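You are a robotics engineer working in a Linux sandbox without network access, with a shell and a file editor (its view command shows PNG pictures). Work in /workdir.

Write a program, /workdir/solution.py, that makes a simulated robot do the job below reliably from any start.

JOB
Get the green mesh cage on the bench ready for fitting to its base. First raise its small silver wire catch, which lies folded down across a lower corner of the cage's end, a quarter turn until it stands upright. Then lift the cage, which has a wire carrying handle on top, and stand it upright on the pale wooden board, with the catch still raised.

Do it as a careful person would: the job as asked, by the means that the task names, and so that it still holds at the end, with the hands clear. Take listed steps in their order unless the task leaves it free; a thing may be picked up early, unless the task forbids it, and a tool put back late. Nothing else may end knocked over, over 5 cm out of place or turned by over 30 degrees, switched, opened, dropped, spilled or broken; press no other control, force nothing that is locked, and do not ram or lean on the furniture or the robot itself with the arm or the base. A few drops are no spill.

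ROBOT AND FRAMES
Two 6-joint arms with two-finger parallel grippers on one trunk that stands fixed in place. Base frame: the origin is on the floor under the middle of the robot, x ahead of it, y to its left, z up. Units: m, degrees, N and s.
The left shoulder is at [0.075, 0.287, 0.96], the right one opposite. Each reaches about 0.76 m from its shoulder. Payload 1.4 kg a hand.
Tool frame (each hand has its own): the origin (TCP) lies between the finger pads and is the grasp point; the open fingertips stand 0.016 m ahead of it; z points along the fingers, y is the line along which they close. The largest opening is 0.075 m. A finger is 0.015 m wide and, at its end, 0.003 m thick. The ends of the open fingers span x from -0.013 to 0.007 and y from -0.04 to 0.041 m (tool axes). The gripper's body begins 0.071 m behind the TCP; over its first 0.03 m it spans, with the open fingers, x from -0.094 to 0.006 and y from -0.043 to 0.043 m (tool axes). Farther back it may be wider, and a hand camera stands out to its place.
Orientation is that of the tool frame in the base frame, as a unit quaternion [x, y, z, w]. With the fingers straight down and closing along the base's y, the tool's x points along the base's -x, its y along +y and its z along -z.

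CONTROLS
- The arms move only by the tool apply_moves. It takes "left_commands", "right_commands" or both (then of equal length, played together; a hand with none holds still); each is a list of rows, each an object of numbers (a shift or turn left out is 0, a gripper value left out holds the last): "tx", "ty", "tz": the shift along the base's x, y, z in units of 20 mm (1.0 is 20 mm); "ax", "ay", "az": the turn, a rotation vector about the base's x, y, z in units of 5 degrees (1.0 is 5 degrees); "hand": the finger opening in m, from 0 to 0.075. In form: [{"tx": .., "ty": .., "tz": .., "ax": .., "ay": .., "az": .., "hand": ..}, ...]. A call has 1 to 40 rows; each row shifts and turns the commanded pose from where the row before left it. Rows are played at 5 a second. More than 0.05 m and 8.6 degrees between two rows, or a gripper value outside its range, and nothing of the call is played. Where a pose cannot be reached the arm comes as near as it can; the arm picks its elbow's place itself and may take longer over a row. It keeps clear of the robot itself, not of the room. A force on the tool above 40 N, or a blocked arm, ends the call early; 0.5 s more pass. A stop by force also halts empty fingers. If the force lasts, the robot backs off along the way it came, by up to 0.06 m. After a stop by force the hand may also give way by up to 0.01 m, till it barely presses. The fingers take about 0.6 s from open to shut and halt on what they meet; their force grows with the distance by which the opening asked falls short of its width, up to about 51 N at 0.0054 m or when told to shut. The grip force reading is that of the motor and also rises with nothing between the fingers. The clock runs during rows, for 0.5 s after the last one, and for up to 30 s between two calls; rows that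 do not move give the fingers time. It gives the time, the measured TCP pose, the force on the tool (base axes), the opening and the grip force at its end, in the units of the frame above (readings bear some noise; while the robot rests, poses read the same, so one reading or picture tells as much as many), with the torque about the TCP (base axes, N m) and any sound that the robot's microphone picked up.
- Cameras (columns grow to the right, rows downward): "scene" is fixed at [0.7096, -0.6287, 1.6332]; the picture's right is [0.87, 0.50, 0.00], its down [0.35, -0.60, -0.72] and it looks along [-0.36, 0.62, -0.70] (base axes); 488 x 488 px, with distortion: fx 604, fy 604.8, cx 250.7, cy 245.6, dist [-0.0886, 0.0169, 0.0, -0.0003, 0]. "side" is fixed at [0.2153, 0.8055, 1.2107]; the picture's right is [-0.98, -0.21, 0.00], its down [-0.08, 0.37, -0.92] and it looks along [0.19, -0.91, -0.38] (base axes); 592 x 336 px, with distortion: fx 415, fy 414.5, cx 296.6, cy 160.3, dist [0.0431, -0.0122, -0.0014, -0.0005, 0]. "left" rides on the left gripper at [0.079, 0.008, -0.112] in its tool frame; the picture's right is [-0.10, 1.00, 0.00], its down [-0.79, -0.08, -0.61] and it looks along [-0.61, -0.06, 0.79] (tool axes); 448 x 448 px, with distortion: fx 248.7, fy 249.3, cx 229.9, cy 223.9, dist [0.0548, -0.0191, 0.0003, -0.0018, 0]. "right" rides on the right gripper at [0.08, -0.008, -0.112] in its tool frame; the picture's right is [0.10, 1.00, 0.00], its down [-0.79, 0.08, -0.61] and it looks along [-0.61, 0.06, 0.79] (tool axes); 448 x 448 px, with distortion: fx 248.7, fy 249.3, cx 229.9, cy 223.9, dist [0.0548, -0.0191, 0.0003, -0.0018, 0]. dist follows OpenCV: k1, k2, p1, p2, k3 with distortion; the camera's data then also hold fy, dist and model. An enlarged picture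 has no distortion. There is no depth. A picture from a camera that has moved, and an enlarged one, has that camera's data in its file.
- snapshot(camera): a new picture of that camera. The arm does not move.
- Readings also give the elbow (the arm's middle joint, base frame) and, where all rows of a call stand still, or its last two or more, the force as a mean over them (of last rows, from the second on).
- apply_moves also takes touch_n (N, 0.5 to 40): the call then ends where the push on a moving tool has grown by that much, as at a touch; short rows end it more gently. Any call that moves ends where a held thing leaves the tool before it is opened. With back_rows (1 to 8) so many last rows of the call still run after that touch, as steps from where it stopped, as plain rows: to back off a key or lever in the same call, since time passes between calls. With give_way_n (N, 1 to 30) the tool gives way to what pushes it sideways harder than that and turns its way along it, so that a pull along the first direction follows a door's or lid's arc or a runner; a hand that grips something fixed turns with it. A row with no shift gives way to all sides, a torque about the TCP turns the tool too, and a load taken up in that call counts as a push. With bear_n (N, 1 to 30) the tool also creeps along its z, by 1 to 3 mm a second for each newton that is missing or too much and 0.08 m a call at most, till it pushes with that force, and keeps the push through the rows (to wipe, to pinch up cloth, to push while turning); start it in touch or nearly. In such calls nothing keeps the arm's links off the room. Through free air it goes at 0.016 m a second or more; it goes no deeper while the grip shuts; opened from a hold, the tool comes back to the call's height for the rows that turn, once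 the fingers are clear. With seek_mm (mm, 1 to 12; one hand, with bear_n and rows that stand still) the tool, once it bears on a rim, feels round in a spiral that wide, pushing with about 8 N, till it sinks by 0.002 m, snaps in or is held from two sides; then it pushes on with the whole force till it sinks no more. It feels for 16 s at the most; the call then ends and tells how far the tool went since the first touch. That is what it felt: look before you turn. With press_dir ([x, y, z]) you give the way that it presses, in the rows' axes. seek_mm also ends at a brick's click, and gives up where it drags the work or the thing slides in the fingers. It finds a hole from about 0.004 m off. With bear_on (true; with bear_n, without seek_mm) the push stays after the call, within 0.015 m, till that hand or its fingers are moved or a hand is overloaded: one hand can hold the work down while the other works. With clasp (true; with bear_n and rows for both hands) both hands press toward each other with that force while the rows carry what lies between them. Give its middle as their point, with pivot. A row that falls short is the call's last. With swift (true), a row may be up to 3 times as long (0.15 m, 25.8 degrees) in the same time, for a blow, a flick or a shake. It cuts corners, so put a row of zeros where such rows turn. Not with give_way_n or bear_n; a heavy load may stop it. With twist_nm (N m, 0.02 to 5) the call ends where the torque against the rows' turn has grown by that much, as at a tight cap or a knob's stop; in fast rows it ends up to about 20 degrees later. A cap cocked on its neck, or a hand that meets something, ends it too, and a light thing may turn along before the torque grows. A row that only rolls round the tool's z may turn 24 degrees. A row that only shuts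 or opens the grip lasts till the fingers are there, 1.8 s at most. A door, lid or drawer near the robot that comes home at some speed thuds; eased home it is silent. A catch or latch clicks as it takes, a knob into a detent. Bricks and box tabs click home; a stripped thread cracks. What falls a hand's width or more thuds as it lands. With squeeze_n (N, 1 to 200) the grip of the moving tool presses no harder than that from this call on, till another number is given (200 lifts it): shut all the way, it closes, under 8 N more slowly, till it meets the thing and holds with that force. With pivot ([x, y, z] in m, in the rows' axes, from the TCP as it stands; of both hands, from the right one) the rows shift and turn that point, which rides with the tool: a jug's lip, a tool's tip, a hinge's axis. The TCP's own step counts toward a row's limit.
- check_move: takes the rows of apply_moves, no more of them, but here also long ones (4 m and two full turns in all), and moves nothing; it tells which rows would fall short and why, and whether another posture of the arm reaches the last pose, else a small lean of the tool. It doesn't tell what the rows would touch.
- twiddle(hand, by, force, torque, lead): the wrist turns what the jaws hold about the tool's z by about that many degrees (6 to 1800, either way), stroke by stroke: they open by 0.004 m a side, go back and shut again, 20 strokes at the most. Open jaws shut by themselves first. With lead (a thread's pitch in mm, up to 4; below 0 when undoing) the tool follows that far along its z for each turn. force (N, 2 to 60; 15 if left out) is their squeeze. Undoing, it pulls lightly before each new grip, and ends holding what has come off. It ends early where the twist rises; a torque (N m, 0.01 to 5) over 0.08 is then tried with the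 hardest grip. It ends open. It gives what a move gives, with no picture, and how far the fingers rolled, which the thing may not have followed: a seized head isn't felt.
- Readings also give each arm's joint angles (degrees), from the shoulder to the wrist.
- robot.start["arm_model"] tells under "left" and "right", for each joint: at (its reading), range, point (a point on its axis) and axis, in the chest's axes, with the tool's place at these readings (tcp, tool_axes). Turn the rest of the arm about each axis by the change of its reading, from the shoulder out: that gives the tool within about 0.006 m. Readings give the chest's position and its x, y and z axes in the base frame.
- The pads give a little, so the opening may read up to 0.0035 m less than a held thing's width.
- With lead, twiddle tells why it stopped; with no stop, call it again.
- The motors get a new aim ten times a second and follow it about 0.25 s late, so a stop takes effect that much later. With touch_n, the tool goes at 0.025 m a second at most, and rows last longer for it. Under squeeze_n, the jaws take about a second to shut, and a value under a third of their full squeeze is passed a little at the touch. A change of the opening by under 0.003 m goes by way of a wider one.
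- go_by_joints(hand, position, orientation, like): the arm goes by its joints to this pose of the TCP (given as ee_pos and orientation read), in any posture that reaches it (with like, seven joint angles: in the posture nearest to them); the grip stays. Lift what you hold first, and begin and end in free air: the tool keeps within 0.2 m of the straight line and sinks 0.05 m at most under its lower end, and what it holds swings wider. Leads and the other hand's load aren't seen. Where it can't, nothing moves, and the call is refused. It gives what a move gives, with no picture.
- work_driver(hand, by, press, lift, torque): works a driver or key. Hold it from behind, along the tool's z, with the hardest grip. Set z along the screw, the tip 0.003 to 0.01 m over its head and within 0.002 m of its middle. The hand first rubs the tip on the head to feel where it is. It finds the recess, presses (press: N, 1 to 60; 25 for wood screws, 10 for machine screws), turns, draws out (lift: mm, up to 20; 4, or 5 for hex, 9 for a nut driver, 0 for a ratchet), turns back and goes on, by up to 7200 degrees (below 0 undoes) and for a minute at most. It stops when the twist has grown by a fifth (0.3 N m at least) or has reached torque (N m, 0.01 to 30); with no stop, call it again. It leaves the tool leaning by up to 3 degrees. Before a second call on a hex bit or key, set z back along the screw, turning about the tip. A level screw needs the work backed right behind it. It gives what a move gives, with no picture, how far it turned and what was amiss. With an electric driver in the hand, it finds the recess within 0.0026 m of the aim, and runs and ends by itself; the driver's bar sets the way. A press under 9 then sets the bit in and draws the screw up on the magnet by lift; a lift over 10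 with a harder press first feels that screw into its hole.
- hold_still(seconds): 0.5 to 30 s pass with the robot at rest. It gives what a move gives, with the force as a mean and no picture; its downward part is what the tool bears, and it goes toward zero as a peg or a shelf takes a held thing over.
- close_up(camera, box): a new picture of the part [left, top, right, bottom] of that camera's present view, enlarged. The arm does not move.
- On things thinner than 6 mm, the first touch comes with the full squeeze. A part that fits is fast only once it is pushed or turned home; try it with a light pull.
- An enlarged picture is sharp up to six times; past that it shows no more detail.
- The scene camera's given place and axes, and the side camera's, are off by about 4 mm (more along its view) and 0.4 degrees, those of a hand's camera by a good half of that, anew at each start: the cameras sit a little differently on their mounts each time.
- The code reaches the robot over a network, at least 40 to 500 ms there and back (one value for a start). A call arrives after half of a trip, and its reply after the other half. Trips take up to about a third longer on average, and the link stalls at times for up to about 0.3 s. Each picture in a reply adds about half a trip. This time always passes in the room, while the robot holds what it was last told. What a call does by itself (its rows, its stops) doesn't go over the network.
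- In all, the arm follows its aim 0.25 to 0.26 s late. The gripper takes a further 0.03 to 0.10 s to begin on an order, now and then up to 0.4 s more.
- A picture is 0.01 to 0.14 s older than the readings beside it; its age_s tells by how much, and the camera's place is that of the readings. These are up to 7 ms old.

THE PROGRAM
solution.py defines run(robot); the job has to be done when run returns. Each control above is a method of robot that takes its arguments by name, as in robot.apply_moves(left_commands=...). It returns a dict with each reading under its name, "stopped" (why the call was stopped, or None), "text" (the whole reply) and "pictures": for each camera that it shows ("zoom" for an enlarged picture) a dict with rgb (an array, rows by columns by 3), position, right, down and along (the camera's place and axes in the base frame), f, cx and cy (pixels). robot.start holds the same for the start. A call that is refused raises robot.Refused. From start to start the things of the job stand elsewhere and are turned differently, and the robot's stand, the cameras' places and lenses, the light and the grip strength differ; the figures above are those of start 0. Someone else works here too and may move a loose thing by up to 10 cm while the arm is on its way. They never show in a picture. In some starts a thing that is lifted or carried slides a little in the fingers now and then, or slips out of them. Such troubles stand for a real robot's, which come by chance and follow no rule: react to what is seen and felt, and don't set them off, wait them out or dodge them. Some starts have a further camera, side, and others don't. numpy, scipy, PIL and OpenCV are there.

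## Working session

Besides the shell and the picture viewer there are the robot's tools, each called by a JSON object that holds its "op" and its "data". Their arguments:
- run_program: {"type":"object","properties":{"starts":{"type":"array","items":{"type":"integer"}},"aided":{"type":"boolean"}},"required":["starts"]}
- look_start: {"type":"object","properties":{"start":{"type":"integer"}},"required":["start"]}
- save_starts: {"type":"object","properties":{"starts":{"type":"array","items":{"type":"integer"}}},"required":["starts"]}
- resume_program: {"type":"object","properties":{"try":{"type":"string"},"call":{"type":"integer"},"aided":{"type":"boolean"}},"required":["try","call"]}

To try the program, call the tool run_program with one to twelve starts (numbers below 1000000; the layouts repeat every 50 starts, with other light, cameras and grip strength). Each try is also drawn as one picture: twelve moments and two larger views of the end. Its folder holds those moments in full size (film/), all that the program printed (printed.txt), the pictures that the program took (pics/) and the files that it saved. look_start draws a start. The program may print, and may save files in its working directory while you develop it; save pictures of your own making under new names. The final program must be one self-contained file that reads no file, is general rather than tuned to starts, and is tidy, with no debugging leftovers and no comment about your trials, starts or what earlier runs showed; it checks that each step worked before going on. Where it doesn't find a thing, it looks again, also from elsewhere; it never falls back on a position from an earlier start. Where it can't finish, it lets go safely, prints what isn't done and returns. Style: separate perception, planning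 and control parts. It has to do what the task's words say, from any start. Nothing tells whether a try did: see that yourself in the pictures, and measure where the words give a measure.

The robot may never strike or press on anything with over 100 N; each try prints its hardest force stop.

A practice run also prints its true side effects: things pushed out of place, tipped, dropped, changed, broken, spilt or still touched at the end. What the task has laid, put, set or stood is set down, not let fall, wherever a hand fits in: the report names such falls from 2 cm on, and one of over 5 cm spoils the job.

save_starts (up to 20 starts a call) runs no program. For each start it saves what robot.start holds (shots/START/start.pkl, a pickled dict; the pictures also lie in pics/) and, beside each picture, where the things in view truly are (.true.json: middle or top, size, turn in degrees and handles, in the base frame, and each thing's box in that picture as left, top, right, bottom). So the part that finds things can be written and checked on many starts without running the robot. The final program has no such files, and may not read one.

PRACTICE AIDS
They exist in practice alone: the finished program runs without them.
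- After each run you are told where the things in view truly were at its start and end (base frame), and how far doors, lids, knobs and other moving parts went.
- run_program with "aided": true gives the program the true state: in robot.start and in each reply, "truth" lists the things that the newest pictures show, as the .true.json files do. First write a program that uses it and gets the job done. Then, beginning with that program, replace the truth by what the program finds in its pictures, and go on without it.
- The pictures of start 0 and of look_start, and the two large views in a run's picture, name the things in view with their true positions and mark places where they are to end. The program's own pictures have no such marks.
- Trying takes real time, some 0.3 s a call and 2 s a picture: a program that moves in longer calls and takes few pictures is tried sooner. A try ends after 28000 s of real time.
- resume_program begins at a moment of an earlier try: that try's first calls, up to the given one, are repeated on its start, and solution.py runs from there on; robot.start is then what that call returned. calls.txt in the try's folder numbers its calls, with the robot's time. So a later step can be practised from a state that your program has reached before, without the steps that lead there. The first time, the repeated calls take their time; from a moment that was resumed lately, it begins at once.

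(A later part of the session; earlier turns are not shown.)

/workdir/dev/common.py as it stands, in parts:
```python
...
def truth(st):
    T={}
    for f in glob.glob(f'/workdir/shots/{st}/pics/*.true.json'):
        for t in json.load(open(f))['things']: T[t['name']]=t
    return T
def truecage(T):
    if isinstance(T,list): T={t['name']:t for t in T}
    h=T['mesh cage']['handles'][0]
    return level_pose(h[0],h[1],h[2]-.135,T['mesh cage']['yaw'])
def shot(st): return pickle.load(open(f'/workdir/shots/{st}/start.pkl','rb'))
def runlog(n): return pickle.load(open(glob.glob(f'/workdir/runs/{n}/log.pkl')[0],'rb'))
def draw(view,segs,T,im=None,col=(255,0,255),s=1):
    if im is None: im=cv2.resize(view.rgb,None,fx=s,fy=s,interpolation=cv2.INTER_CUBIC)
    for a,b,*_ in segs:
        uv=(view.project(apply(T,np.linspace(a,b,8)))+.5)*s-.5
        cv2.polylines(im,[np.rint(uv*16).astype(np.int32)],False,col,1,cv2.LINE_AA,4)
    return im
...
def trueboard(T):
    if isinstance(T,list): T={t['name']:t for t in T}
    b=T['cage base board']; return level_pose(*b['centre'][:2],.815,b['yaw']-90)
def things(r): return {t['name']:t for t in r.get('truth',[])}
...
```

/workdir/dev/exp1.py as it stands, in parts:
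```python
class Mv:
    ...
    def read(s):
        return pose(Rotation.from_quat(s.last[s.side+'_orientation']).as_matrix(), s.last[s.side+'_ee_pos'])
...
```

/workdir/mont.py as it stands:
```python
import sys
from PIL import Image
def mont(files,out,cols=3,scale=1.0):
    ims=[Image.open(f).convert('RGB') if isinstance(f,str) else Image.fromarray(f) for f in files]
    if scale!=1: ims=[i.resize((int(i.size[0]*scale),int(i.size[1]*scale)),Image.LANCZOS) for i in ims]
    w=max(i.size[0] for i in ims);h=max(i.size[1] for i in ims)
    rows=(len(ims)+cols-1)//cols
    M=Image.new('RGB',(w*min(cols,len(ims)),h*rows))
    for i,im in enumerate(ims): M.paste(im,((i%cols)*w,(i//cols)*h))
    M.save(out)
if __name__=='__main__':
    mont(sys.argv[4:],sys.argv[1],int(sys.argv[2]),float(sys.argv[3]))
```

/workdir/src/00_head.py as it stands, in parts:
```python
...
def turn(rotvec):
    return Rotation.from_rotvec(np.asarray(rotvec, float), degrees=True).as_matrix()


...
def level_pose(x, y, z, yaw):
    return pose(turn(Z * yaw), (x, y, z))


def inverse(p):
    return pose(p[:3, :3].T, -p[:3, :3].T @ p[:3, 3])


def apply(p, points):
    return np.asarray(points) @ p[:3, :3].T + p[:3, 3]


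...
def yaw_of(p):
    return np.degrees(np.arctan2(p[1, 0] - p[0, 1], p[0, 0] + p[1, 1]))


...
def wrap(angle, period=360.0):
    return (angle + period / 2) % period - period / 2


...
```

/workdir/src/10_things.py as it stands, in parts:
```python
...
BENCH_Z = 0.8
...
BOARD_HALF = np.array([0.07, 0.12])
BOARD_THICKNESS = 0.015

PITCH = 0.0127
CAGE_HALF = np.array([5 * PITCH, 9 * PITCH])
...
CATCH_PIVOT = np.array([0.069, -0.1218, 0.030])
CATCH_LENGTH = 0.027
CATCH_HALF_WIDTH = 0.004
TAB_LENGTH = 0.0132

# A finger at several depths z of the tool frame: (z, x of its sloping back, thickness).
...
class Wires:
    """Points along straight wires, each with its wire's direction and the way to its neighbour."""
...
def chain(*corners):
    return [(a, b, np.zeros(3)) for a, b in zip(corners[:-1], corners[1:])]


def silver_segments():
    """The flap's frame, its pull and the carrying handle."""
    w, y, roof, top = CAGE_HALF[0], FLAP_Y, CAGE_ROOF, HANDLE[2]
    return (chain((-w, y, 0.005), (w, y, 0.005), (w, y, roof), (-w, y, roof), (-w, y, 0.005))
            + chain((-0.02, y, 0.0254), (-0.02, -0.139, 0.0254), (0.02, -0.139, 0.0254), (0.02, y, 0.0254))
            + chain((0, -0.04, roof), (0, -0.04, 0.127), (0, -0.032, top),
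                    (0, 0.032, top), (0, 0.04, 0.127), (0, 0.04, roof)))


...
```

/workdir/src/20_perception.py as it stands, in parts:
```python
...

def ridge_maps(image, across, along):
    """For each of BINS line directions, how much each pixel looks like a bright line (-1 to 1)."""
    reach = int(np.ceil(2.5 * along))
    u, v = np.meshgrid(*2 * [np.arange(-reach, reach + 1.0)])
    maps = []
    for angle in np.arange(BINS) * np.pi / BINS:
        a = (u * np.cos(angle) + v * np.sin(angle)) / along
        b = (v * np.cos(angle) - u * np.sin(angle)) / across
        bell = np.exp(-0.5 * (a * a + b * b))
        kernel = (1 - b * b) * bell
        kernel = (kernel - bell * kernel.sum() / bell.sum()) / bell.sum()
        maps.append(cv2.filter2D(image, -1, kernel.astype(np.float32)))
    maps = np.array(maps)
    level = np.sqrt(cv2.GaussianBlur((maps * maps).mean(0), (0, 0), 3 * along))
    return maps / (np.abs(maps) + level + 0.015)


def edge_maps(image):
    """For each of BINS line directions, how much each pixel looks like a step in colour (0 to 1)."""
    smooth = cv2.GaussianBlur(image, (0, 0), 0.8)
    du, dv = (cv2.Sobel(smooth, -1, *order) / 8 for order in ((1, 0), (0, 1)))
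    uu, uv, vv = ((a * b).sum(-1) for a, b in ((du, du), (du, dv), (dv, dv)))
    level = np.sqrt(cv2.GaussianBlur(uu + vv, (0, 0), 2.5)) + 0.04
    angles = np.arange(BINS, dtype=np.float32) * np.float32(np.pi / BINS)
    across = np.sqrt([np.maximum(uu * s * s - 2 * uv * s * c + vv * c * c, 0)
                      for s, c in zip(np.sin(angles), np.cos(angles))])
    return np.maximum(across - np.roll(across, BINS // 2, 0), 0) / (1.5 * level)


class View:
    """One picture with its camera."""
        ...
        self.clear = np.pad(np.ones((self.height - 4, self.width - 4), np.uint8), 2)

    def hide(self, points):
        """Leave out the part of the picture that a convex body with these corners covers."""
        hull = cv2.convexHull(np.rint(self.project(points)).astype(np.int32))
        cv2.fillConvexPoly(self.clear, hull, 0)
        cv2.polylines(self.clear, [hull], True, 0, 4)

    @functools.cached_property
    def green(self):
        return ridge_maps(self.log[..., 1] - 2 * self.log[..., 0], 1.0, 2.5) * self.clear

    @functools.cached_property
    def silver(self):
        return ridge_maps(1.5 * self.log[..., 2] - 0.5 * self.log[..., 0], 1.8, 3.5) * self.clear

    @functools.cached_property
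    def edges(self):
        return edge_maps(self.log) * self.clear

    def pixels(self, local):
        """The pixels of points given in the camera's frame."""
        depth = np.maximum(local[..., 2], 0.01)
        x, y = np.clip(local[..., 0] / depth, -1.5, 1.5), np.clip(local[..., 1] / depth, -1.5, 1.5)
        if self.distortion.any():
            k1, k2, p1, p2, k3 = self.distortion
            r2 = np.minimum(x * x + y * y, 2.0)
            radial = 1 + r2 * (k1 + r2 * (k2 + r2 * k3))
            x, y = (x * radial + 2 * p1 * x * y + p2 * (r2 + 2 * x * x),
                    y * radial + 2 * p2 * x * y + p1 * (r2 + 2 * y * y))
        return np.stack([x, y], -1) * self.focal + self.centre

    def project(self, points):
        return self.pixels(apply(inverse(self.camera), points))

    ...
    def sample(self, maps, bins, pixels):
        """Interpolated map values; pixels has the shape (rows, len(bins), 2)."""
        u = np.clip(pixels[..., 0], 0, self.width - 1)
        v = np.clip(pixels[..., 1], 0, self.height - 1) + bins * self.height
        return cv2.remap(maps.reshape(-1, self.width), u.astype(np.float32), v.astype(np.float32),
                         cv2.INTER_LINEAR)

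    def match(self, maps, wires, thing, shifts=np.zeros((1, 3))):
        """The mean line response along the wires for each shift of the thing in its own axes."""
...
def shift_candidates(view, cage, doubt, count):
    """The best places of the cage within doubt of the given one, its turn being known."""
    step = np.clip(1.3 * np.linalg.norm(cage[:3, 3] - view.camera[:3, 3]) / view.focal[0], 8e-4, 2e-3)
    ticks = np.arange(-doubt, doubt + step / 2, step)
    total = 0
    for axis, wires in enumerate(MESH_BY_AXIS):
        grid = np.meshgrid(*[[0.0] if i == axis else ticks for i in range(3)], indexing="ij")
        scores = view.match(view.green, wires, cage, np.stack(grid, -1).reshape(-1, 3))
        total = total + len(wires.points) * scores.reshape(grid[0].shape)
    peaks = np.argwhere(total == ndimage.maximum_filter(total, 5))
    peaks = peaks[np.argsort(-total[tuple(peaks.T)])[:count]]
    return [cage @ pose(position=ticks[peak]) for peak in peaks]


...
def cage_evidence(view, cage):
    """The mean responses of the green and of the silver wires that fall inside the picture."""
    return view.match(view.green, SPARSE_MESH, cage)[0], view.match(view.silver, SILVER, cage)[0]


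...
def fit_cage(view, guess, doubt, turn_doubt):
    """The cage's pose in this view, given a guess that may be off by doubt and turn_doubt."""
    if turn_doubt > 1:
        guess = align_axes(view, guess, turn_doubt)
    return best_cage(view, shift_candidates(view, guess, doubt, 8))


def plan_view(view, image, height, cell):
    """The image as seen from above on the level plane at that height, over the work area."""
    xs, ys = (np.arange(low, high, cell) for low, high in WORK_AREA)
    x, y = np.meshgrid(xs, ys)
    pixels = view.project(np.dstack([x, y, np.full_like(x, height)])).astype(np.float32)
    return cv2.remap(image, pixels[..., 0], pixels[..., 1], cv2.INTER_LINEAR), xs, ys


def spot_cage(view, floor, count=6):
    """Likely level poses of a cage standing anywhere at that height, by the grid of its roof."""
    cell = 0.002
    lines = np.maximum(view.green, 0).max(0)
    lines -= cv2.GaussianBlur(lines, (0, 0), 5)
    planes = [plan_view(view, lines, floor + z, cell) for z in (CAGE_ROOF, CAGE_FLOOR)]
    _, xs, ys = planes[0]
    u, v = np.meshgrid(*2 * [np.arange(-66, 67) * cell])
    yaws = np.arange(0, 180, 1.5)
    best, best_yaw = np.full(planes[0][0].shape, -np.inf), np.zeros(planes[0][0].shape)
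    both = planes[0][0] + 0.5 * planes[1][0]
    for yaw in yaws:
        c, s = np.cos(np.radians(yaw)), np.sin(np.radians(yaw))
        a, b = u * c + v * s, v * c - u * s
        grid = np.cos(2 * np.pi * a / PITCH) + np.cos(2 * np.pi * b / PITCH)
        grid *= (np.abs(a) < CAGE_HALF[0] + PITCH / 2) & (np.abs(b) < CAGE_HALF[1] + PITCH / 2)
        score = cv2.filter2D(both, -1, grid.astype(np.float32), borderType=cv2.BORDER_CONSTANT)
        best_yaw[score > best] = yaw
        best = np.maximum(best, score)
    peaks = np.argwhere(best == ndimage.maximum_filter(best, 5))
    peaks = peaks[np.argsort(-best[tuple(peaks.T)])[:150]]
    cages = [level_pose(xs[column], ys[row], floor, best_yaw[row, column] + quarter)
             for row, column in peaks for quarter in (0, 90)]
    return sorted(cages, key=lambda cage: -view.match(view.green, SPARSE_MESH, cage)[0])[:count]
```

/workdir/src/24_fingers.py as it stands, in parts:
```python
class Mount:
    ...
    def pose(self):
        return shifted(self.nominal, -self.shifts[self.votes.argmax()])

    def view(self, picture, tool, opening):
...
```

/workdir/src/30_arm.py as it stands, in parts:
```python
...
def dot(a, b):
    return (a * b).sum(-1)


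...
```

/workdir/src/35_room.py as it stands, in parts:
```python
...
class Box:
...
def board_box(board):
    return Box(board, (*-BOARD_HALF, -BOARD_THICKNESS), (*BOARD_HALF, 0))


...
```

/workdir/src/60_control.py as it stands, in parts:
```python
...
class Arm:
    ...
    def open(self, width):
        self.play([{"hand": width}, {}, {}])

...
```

View /workdir/pics/a.png

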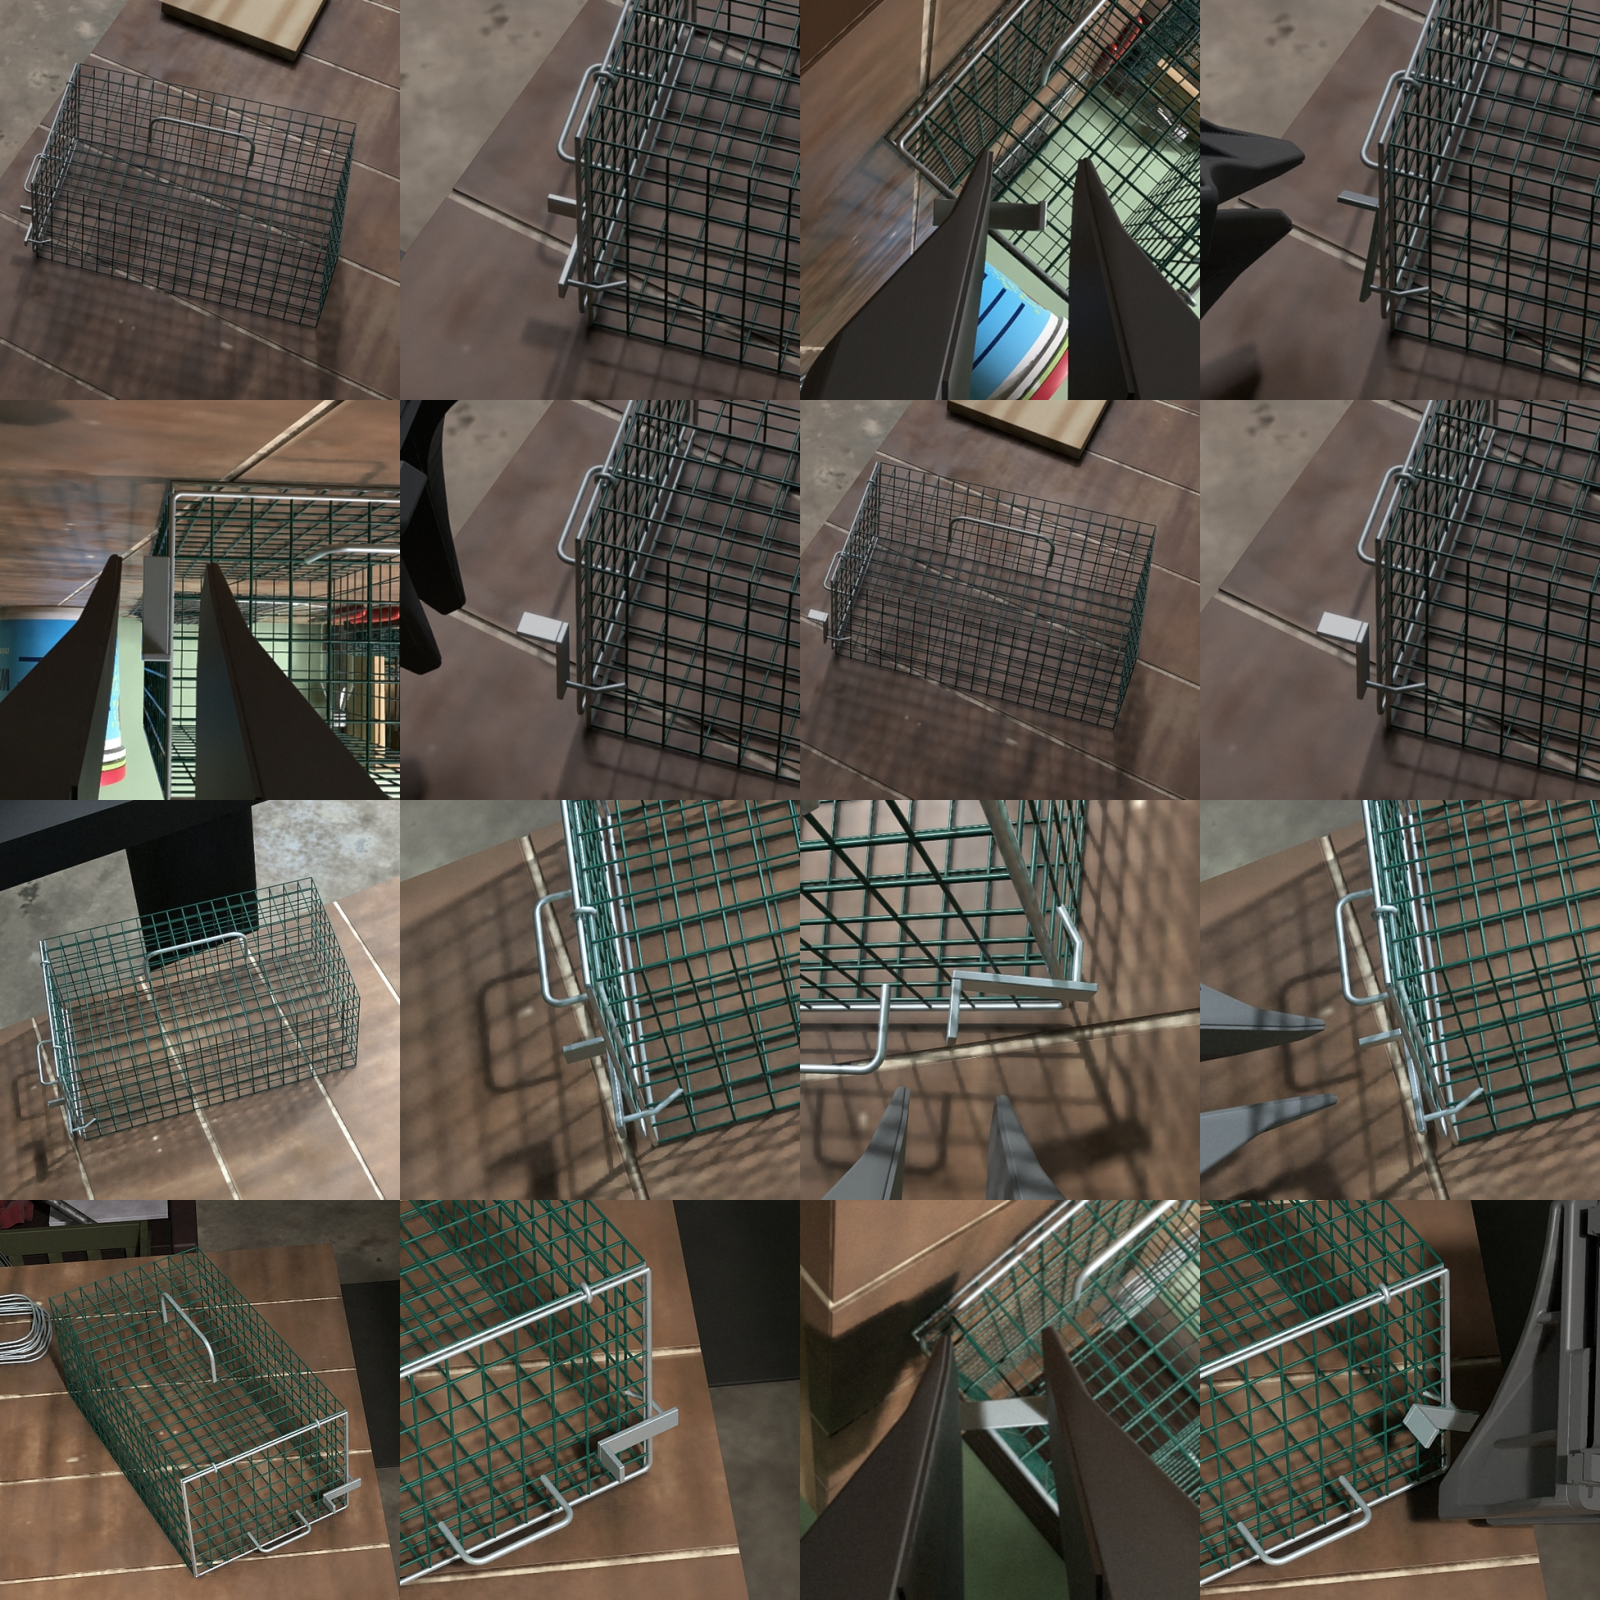

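```bash
cd /workdir; python3 - <<'E'
t=open('src/10_things.py').read()
t=t.replace('''CATCH_HALF_WIDTH = 0.004
TAB_LENGTH = 0.0132
''','''CATCH_STRIP = ((-0.028, -0.0008, -0.004), (0.004, 0.0008, 0.004))
CATCH_TAB = ((-0.028, -0.0132, -0.004), (-0.026, -0.0008, 0.004))
''').replace('''BOARD_THICKNESS = 0.015
''','''BOARD_THICKNESS = 0.015
BOARD_BLOCK = ((*-BOARD_HALF, -BOARD_THICKNESS), (*BOARD_HALF, 0.0))
''').replace('''def silver_segments''','''def block_edges(block, eye):
    """The edges of a block, given by two opposite corners, that can be seen from the eye."""
    block = np.array(block)
    facing = np.array([eye < block[0], eye > block[1]])
    segments = []
    for axis, i, j in itertools.product(range(3), (0, 1), (0, 1)):
        u, v = (axis + 1) % 3, (axis + 2) % 3
        if facing[i, u] or facing[j, v]:
            ends = block.copy()
            ends[:, u], ends[:, v] = block[i, u], block[j, v]
            segments += chain(*ends)
    return segments


def silver_segments''')
open('src/10_things.py','w').write(t)
r=open('src/35_room.py').read()
r=r.replace("Box(board, (*-BOARD_HALF, -BOARD_THICKNESS), (*BOARD_HALF, 0))","Box(board, *BOARD_BLOCK)")
open('src/35_room.py','w').write(r)
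E
cat > src/22_board.py <<'E'
def board_outline(view, board):
    return Wires(block_edges(BOARD_BLOCK, apply(inverse(board), view.camera[:3, 3])), 0.004)


def spot_board(view, count=4):
    """Likely poses of the board anywhere on the bench, as a pale rectangle of its size."""
    cell, height = 0.004, BENCH_Z + BOARD_THICKNESS
    plan, xs, ys = plan_view(view, view.log[..., 1], height, cell)
    seen = cv2.erode(plan_view(view, view.clear, height, cell)[0], np.ones((7, 7)))
    plan = cv2.GaussianBlur(cv2.medianBlur(plan, 5), (0, 0), 1)
    slopes = np.array([cv2.Sobel(plan, -1, *order) / 8 * seen for order in ((1, 0), (0, 1))])
    slopes /= np.hypot(*slopes) + 0.06
    u, v = np.meshgrid(*2 * [np.arange(-38, 39) * cell])
    yaws = np.arange(0, 180, 3.0)
    scores = []
    for yaw in np.radians(yaws):
        a, b = u * np.cos(yaw) + v * np.sin(yaw), v * np.cos(yaw) - u * np.sin(yaw)
        depth = np.minimum(BOARD_HALF[0] - np.abs(a), BOARD_HALF[1] - np.abs(b))
        kernels = np.gradient(np.clip(depth / cell + 0.8, 0, 1).astype(np.float32))[::-1]
        scores.append(sum(cv2.filter2D(slope, -1, kernel, borderType=cv2.BORDER_CONSTANT)
                          for slope, kernel in zip(slopes, kernels)))
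    best, best_yaw = np.max(scores, 0), yaws[np.argmax(scores, 0)]
    return [level_pose(xs[column], ys[row], height, best_yaw[row, column])
            for row, column in highest_peaks(best, 11, count)]


def fit_board(view, board, doubt=0.012, turn_doubt=4.0):
    """The pose near the given one at which the board's edges lie on those of the picture."""
    outline = board_outline(view, board)
    for reach, turn_reach, count in ((doubt, turn_doubt, 17), (doubt / 6, turn_doubt / 6, 9)):
        ticks, yaws = np.linspace(-reach, reach, count), np.linspace(-turn_reach, turn_reach, count)
        shifts = np.array(list(itertools.product(ticks, ticks, [0.0])))
        scores = np.array([view.match(view.broad_edges, outline, board @ pose(turn(Z * yaw)), shifts)
                           for yaw in yaws])
        i, j = np.unravel_index(scores.argmax(), scores.shape)
        board = board @ pose(turn(Z * yaws[i])) @ pose(position=shifts[j])
    return board


def board_evidence(view, board):
    """The share of the rim, of what is in the picture, that is paler inside than outside."""
    (w, l) = BOARD_HALF
    rim = Wires(chain((w, l, 0), (w, -l, 0), (-w, -l, 0), (-w, l, 0), (w, l, 0)), 0.005)
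    outward = np.cross(Z, rim.directions)
    drop = BOARD_THICKNESS * (dot(apply(inverse(board), view.camera[:3, 3]) - rim.points, outward) > 0)
    inner = view.project(apply(board, rim.points - 0.005 * outward))
    outer = view.project(apply(board, rim.points + 0.005 * outward - drop[:, None] * Z))
    seen = view.inside(inner) & view.inside(outer)
    inside, outside = view.sample(view.plain[None, ..., 1], 0, np.array([inner, outer]))
    return (seen & (inside - outside > 0.12)).sum() / max(seen.sum(), 0.6 * len(seen))


CATCH_ANGLES = np.arange(0, 90.1, 2.5)


def catch_scores(view, cage):
    """For each of CATCH_ANGLES, how well the catch's outline lies on edges of the picture."""
    ticks = np.arange(-2, 3) * 0.0003
    play = np.array(list(itertools.product(ticks, ticks, [0.0]))) @ view.camera[:3, :3].T
    scores = []
    for angle in CATCH_ANGLES:
        catch = cage @ pose(turn(Y * angle), CATCH_PIVOT)
        eye = apply(inverse(catch), view.camera[:3, 3])
        scores.append(np.mean([view.match(view.edges, Wires(block_edges(block, eye), 0.001), catch,
                                          play @ catch[:3, :3])
                               for block in (CATCH_STRIP, CATCH_TAB)], 0).max())
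    return np.array(scores)


E
python3 - <<'E'
p=open('/workdir/src/20_perception.py').read()
p=p.replace('''    def pixels(self, local):''','''    @functools.cached_property
    def plain(self):
        """The picture without its thin lines."""
        return cv2.medianBlur(self.log, 5)

    @functools.cached_property
    def broad_edges(self):
        return edge_maps(self.plain, 1.2, 0.08) * self.clear

    def pixels(self, local):''').replace("def edge_maps(image):","def edge_maps(image, blur, faint):").replace("(0, 0), 0.8)\n    du","(0, 0), blur)\n    du").replace("(0, 0), 2.5)) + 0.04","(0, 0), 3 * blur)) + faint").replace("edge_maps(self.log)","edge_maps(self.log, 0.8, 0.04)")
p=p.replace('''    peaks = np.argwhere(total == ndimage.maximum_filter(total, 5))
    peaks = peaks[np.argsort(-total[tuple(peaks.T)])[:count]]
    return [cage @ pose(position=ticks[peak]) for peak in peaks]''','''    return [cage @ pose(position=ticks[peak]) for peak in highest_peaks(total, 5, count)]''')
p=p.replace('''    peaks = np.argwhere(best == ndimage.maximum_filter(best, 5))
    peaks = peaks[np.argsort(-best[tuple(peaks.T)])[:150]]
''','').replace("for row, column in peaks for","for row, column in highest_peaks(best, 5, 150) for")
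p=p.replace('''def ridge_maps''','''def highest_peaks(scores, apart, count):
    peaks = np.argwhere(scores == ndimage.maximum_filter(scores, apart))
    return peaks[np.argsort(-scores[tuple(peaks.T)])[:count]]


def ridge_maps''')
open('/workdir/src/20_perception.py','w').write(p)
E
cat > dev/t_board.py <<'E'
exec(open('/workdir/dev/common.py').read())
for st in range(20):
    s=shot(st); B=trueboard(truth(st)); out=f'{st}'
    for c in ('scene','side'):
        v=View(s['pictures'][c]); t=time.time()
        F=[fit_board(v,b) for b in spot_board(v)]; e=[board_evidence(v,b) for b in F]; b=F[np.argmax(e)]
        out+=f' | {c} {np.round(e,2)} {np.round((b-B)[:2,3]*1e3)} {wrap(yaw_of(b)-yaw_of(B),180):.1f} {time.time()-t:.1f}s'
    print(out)
E
python3 dev/t_board.py
cat > dev/t_catch.py <<'E'
exec(open('/workdir/dev/common.py').read())
ims=[]
for n in sys.argv[1:]:
    for nm,k,r in runlog(n):
        T=things(r)
        if 'mesh cage' in T: TC=truecage(T)
        if 'green cage catch' in T: th=T['green cage catch']['now']
        if nm=='close_up' and k['camera']=='scene':
            v=View(r['pictures']['zoom']); C=fit_cage(v,TC,.015,1.5); t=time.time()
            D=fit_cage(v,C@pose(turn(Z*180)),.006,0); t=time.time()
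            sc=catch_scores(v,C); a=CATCH_ANGLES[sc.argmax()]
            print(n,int(v.focal[0]),np.round(cage_evidence(v,C),2),np.round(cage_evidence(v,D),2),'true',th,'est',a,sc.max().round(2),sc[abs(CATCH_ANGLES-a)>10].max().round(2),'flipped',catch_scores(v,D).max().round(2),round(time.time()-t,2))
            if v.focal[0]>2500:
                K=C@pose(turn(Y*th),CATCH_PIVOT); eye=apply(inverse(K),v.camera[:3,3])
                im=draw(v,block_edges(CATCH_TAB,eye)+block_edges(CATCH_STRIP,eye),K,s=3); c=v.project(apply(K,[-.016,-.004,0]))*3
                ims.append(cv2.getRectSubPix(im,(400,400),tuple(c)))
mont(ims,'pics/a.png',4)
E
python3 dev/t_catch.py 010_start0 010_start1 010_start16
```

```text
0 | scene [0.97 0.54 0.43 0.42] [-10.   9.] 0.3 1.4s | side [1.   0.57 0.59 0.55] [-0. -5.] -0.5 1.1s
1 | scene [0.86 0.72 0.67 0.45] [ 3. -3.] 0.2 1.2s | side [0.72 0.65 0.62 0.57] [-0.  8.] -0.2 1.1s
2 | scene [1.   0.91 0.53 0.53] [-1. -4.] 0.0 1.3s | side [1.   0.63 0.57 0.49] [ 1. -7.] 0.5 1.3s
3 | scene [0.93 0.51 0.37 0.53] [ 7. -7.] 0.8 1.2s | side [1.   0.47 0.44 0.5 ] [ 3. -4.] 0.3 1.2s
4 | scene [1.   0.39 0.41 0.36] [ 1. -7.] 0.3 1.5s | side [1.   0.55 0.49 0.57] [-5. -6.] 0.2 1.2s
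5 | scene [0.99 0.53 0.55 0.59] [-5. -3.] 0.3 1.2s | side [1.   0.54 0.49 0.56] [  1. -12.] -0.0 1.2s
6 | scene [0.88 0.62 0.57 0.55] [-0. 11.] 1.0 1.2s | side [1.   0.61 0.77 0.62] [ 5. -7.] -0.2 1.1s
7 | scene [1.   0.57 0.48 0.58] [ 6. -6.] 0.2 1.1s | side [0.98 0.59 0.56 0.58] [-1.  1.] -0.2 1.3s
8 | scene [0.6  0.54 0.28 0.41] [-120. -264.] 4.8 1.0s | side [1.   0.46 0.44 0.43] [-3.  5.] 0.2 1.2s
9 | scene [1.   0.48 0.5  0.57] [1. 2.] 0.3 1.1s | side [1.   0.57 0.51 0.49] [ 5. -6.] 0.0 1.7s
10 | scene [1.   0.62 0.54 0.39] [0. 0.] -0.2 1.7s | side [0.91 0.7  0.74 0.42] [-0. -2.] 0.2 1.9s
11 | scene [1.   0.44 0.38 0.36] [0. 9.] -0.2 1.3s | side [1.   0.59 0.62 0.5 ] [ 2. -3.] 0.5 1.6s
12 | scene [1.   0.59 0.6  0.41] [-5. -0.] -0.3 1.3s | side [1.   0.65 0.64 0.53] [ 2. -4.] 0.0 1.1s
13 | scene [0.99 0.51 0.5  0.47] [8. 3.] -0.2 1.5s | side [1.   0.49 0.62 0.59] [ 16. -11.] 0.3 1.5s
14 | scene [0.97 0.46 0.47 0.54] [-4. -4.] -0.8 1.7s | side [1.   0.43 0.63 0.61] [ 11. -15.] -0.5 1.2s
15 | scene [0.98 0.55 0.34 0.47] [-9. -7.] 0.0 1.3s | side [0.99 0.75 0.59 0.49] [5. 8.] -0.8 1.2s
16 | scene [1.   0.42 0.53 0.51] [3. 5.] 0.2 1.3s | side [1.   0.66 0.67 0.47] [ 8. -4.] -0.3 1.1s
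17 | scene [0.99 0.49 0.55 0.42] [-8. -4.] -0.0 1.1s | side [0.86 0.64 0.43 0.54] [11. 18.] -1.2 1.1s
18 | scene [1.   0.39 0.38 0.38] [-10. -11.] 0.0 1.3s | side [1.   0.54 0.64 0.39] [1. 6.] -0.2 1.4s
19 | scene [0.82 0.51 0.22 0.66] [ -5. -12.] 0.0 1.1s | side [0.76 0.49 0.62 0.39] [-0. -2.] -0.7 1.2s
010_start0 1411 [0.53 0.16] [ 0.51 -0.07] true -0.0 est 2.5 0.43 0.32 flipped 0.25 0.31
010_start0 3561 [0.43 0.12] [0.29 0.  ] true -0.0 est 2.5 0.43 0.31 flipped 0.0 0.3
010_start0 3561 [0.43 0.13] [0.29 0.  ] true 51.8 est 52.5 0.45 0.4 flipped 0.0 0.31
010_start0 3561 [ 0.4  -0.08] [0.3 0. ] true 90.0 est 87.5 0.47 0.2 flipped 0.0 0.31
010_start0 1403 [0.53 0.16] [ 0.51 -0.07] true 90.0 est 90.0 0.44 0.27 flipped 0.23 0.32
010_start0 3561 [ 0.41 -0.08] [0.3 0. ] true 90.0 est 87.5 0.47 0.21 flipped 0.0 0.31
010_start1 1179 [0.48 0.39] [0.45 0.2 ] true -0.0 est 5.0 0.39 0.34 flipped 0.23 0.33
010_start1 2964 [0.24 0.22] [0.22 0.  ] true -0.0 est 2.5 0.4 0.33 flipped 0.0 0.32
010_start1 2964 [0.19 0.18] [0.23 0.  ] true 19.6 est 32.5 0.39 0.35 flipped 0.0 0.31
010_start16 1496 [0.54 0.72] [ 0.43 -0.02] true -0.0 est 0.0 0.46 0.18 flipped 0.19 0.33
010_start16 3164 [0.56 0.67] [0.41 0.  ] true -0.0 est 0.0 0.46 0.16 flipped 0.0 0.31
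010_start16 3164 [0.52 0.65] [0.39 0.  ] true 35.2 est 35.0 0.43 0.17 flipped 0.0 0.31
```

View /workdir/pics/a.png

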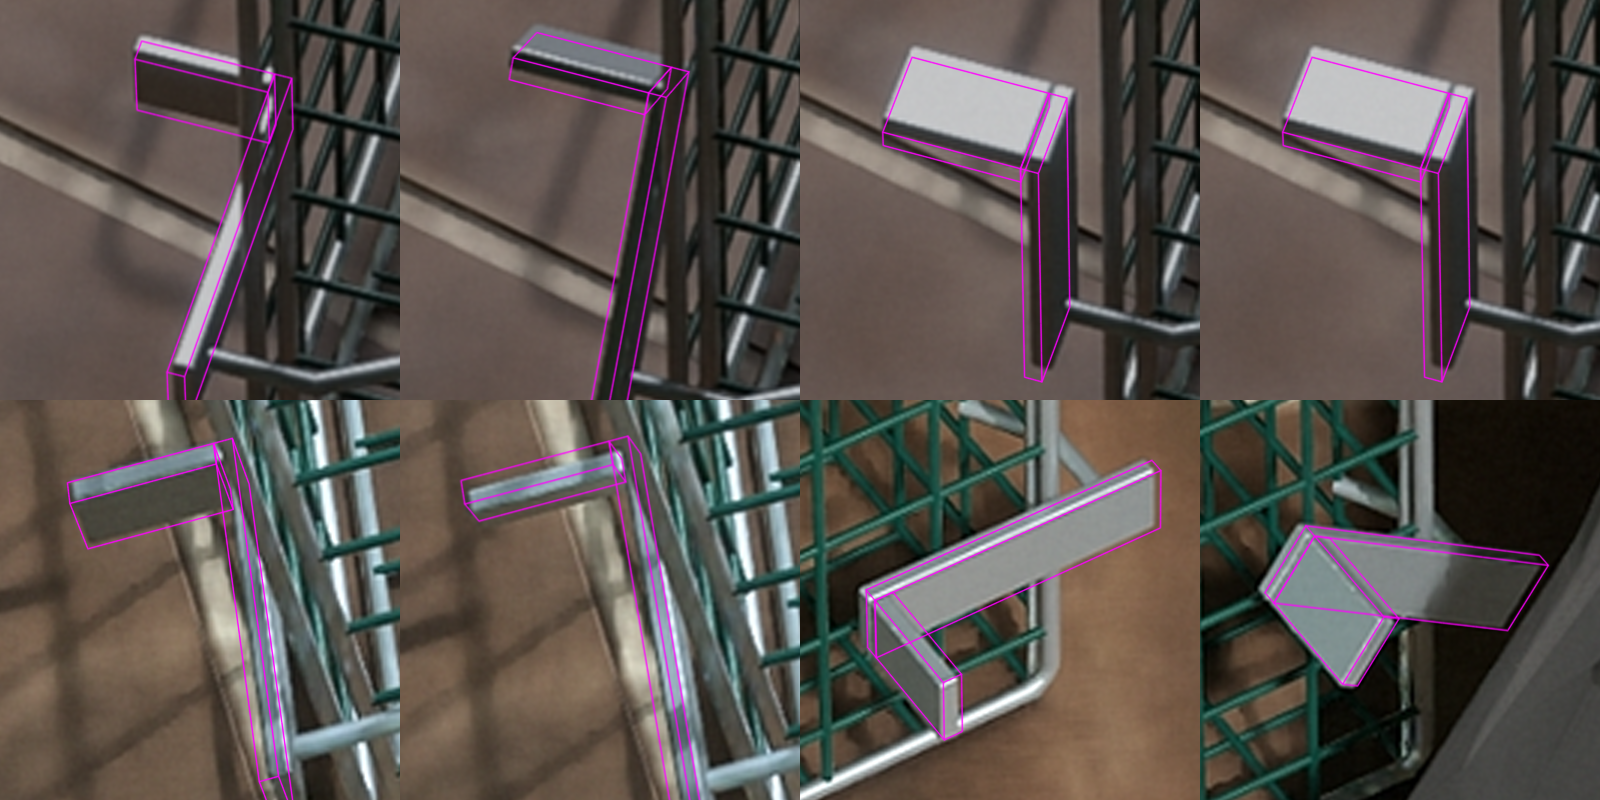

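```bash
cd /workdir
cat > dev/t.py <<'E'
exec(open('/workdir/dev/common.py').read())
ims=[]
for st in range(20):
    T=truth(st); C=truecage(T)
    if st==2: 
        for k,t in T.items(): print(k,t['centre'],t.get('size'),t.get('yaw'))
    b=T.get('water bottle',{}).get('centre'); print(st,C[:2,3],b, b and np.linalg.norm(C[:2,3]-b[:2]).round(3))
    if st in (3,7,8,11,12,14,15,19):
        v=View(shot(st)['pictures']['scene']); a=plan_view(v,v.rgb,.8,.002)[0]
        v=View(shot(st)['pictures']['side']); b=plan_view(v,v.rgb,.8,.002)[0]
        a[a.sum(-1)==0]=b[a.sum(-1)==0]
        a=np.ascontiguousarray(a[::-1])
        for x in (.3,.4,.5,.6,.7): a[::4,int((x-.15)/.002)]=255
        ims.append(a)
mont(ims,'pics/a.png',4)
E
python3 dev/t.py
```

```text
0 [ 0.54  -0.087] None None
1 [ 0.412 -0.121] [0.689, -0.331, 0.899] 0.348
green cage catch [0.445, -0.167, 0.83] None None
mesh cage [0.391, -0.048, 0.869] [0.136, 0.235, 0.137] 3.0
cage base board [0.461, 0.305, 0.807] [0.24, 0.14, 0.015] 91.0
green cage flap [0.392, -0.164, 0.852] None None
bottle cap [0.689, -0.281, 0.995] [0.033, 0.033, 0.013] -70.0
water bottle [0.689, -0.281, 0.899] [0.062, 0.062, 0.198] -70.0
wire frame [0.713, -0.277, 0.801] [0.136, 0.259, 0.003] -91.0
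2 [ 0.387 -0.046] [0.689, -0.281, 0.899] 0.383
3 [ 0.461 -0.111] [0.639, -0.331, 0.899] 0.283
4 [ 0.384 -0.169] None None
5 [ 0.525 -0.073] None None
6 [0.475 0.003] None None
7 [ 0.512 -0.096] None None
8 [ 0.441 -0.034] [0.639, -0.281, 0.899] 0.317
9 [ 0.531 -0.11 ] [0.689, -0.331, 0.899] 0.272
10 [ 0.381 -0.1  ] [0.689, -0.331, 0.899] 0.385
11 [ 0.461 -0.006] None None
12 [ 0.536 -0.087] None None
13 [ 0.474 -0.142] None None
14 [ 0.434 -0.143] [0.689, -0.281, 0.899] 0.29
15 [ 0.482 -0.203] None None
16 [ 0.509 -0.17 ] [0.739, -0.331, 0.899] 0.281
17 [ 0.526 -0.089] None None
18 [ 0.489 -0.065] None None
19 [ 0.423 -0.178] [0.689, -0.331, 0.899] 0.307
```

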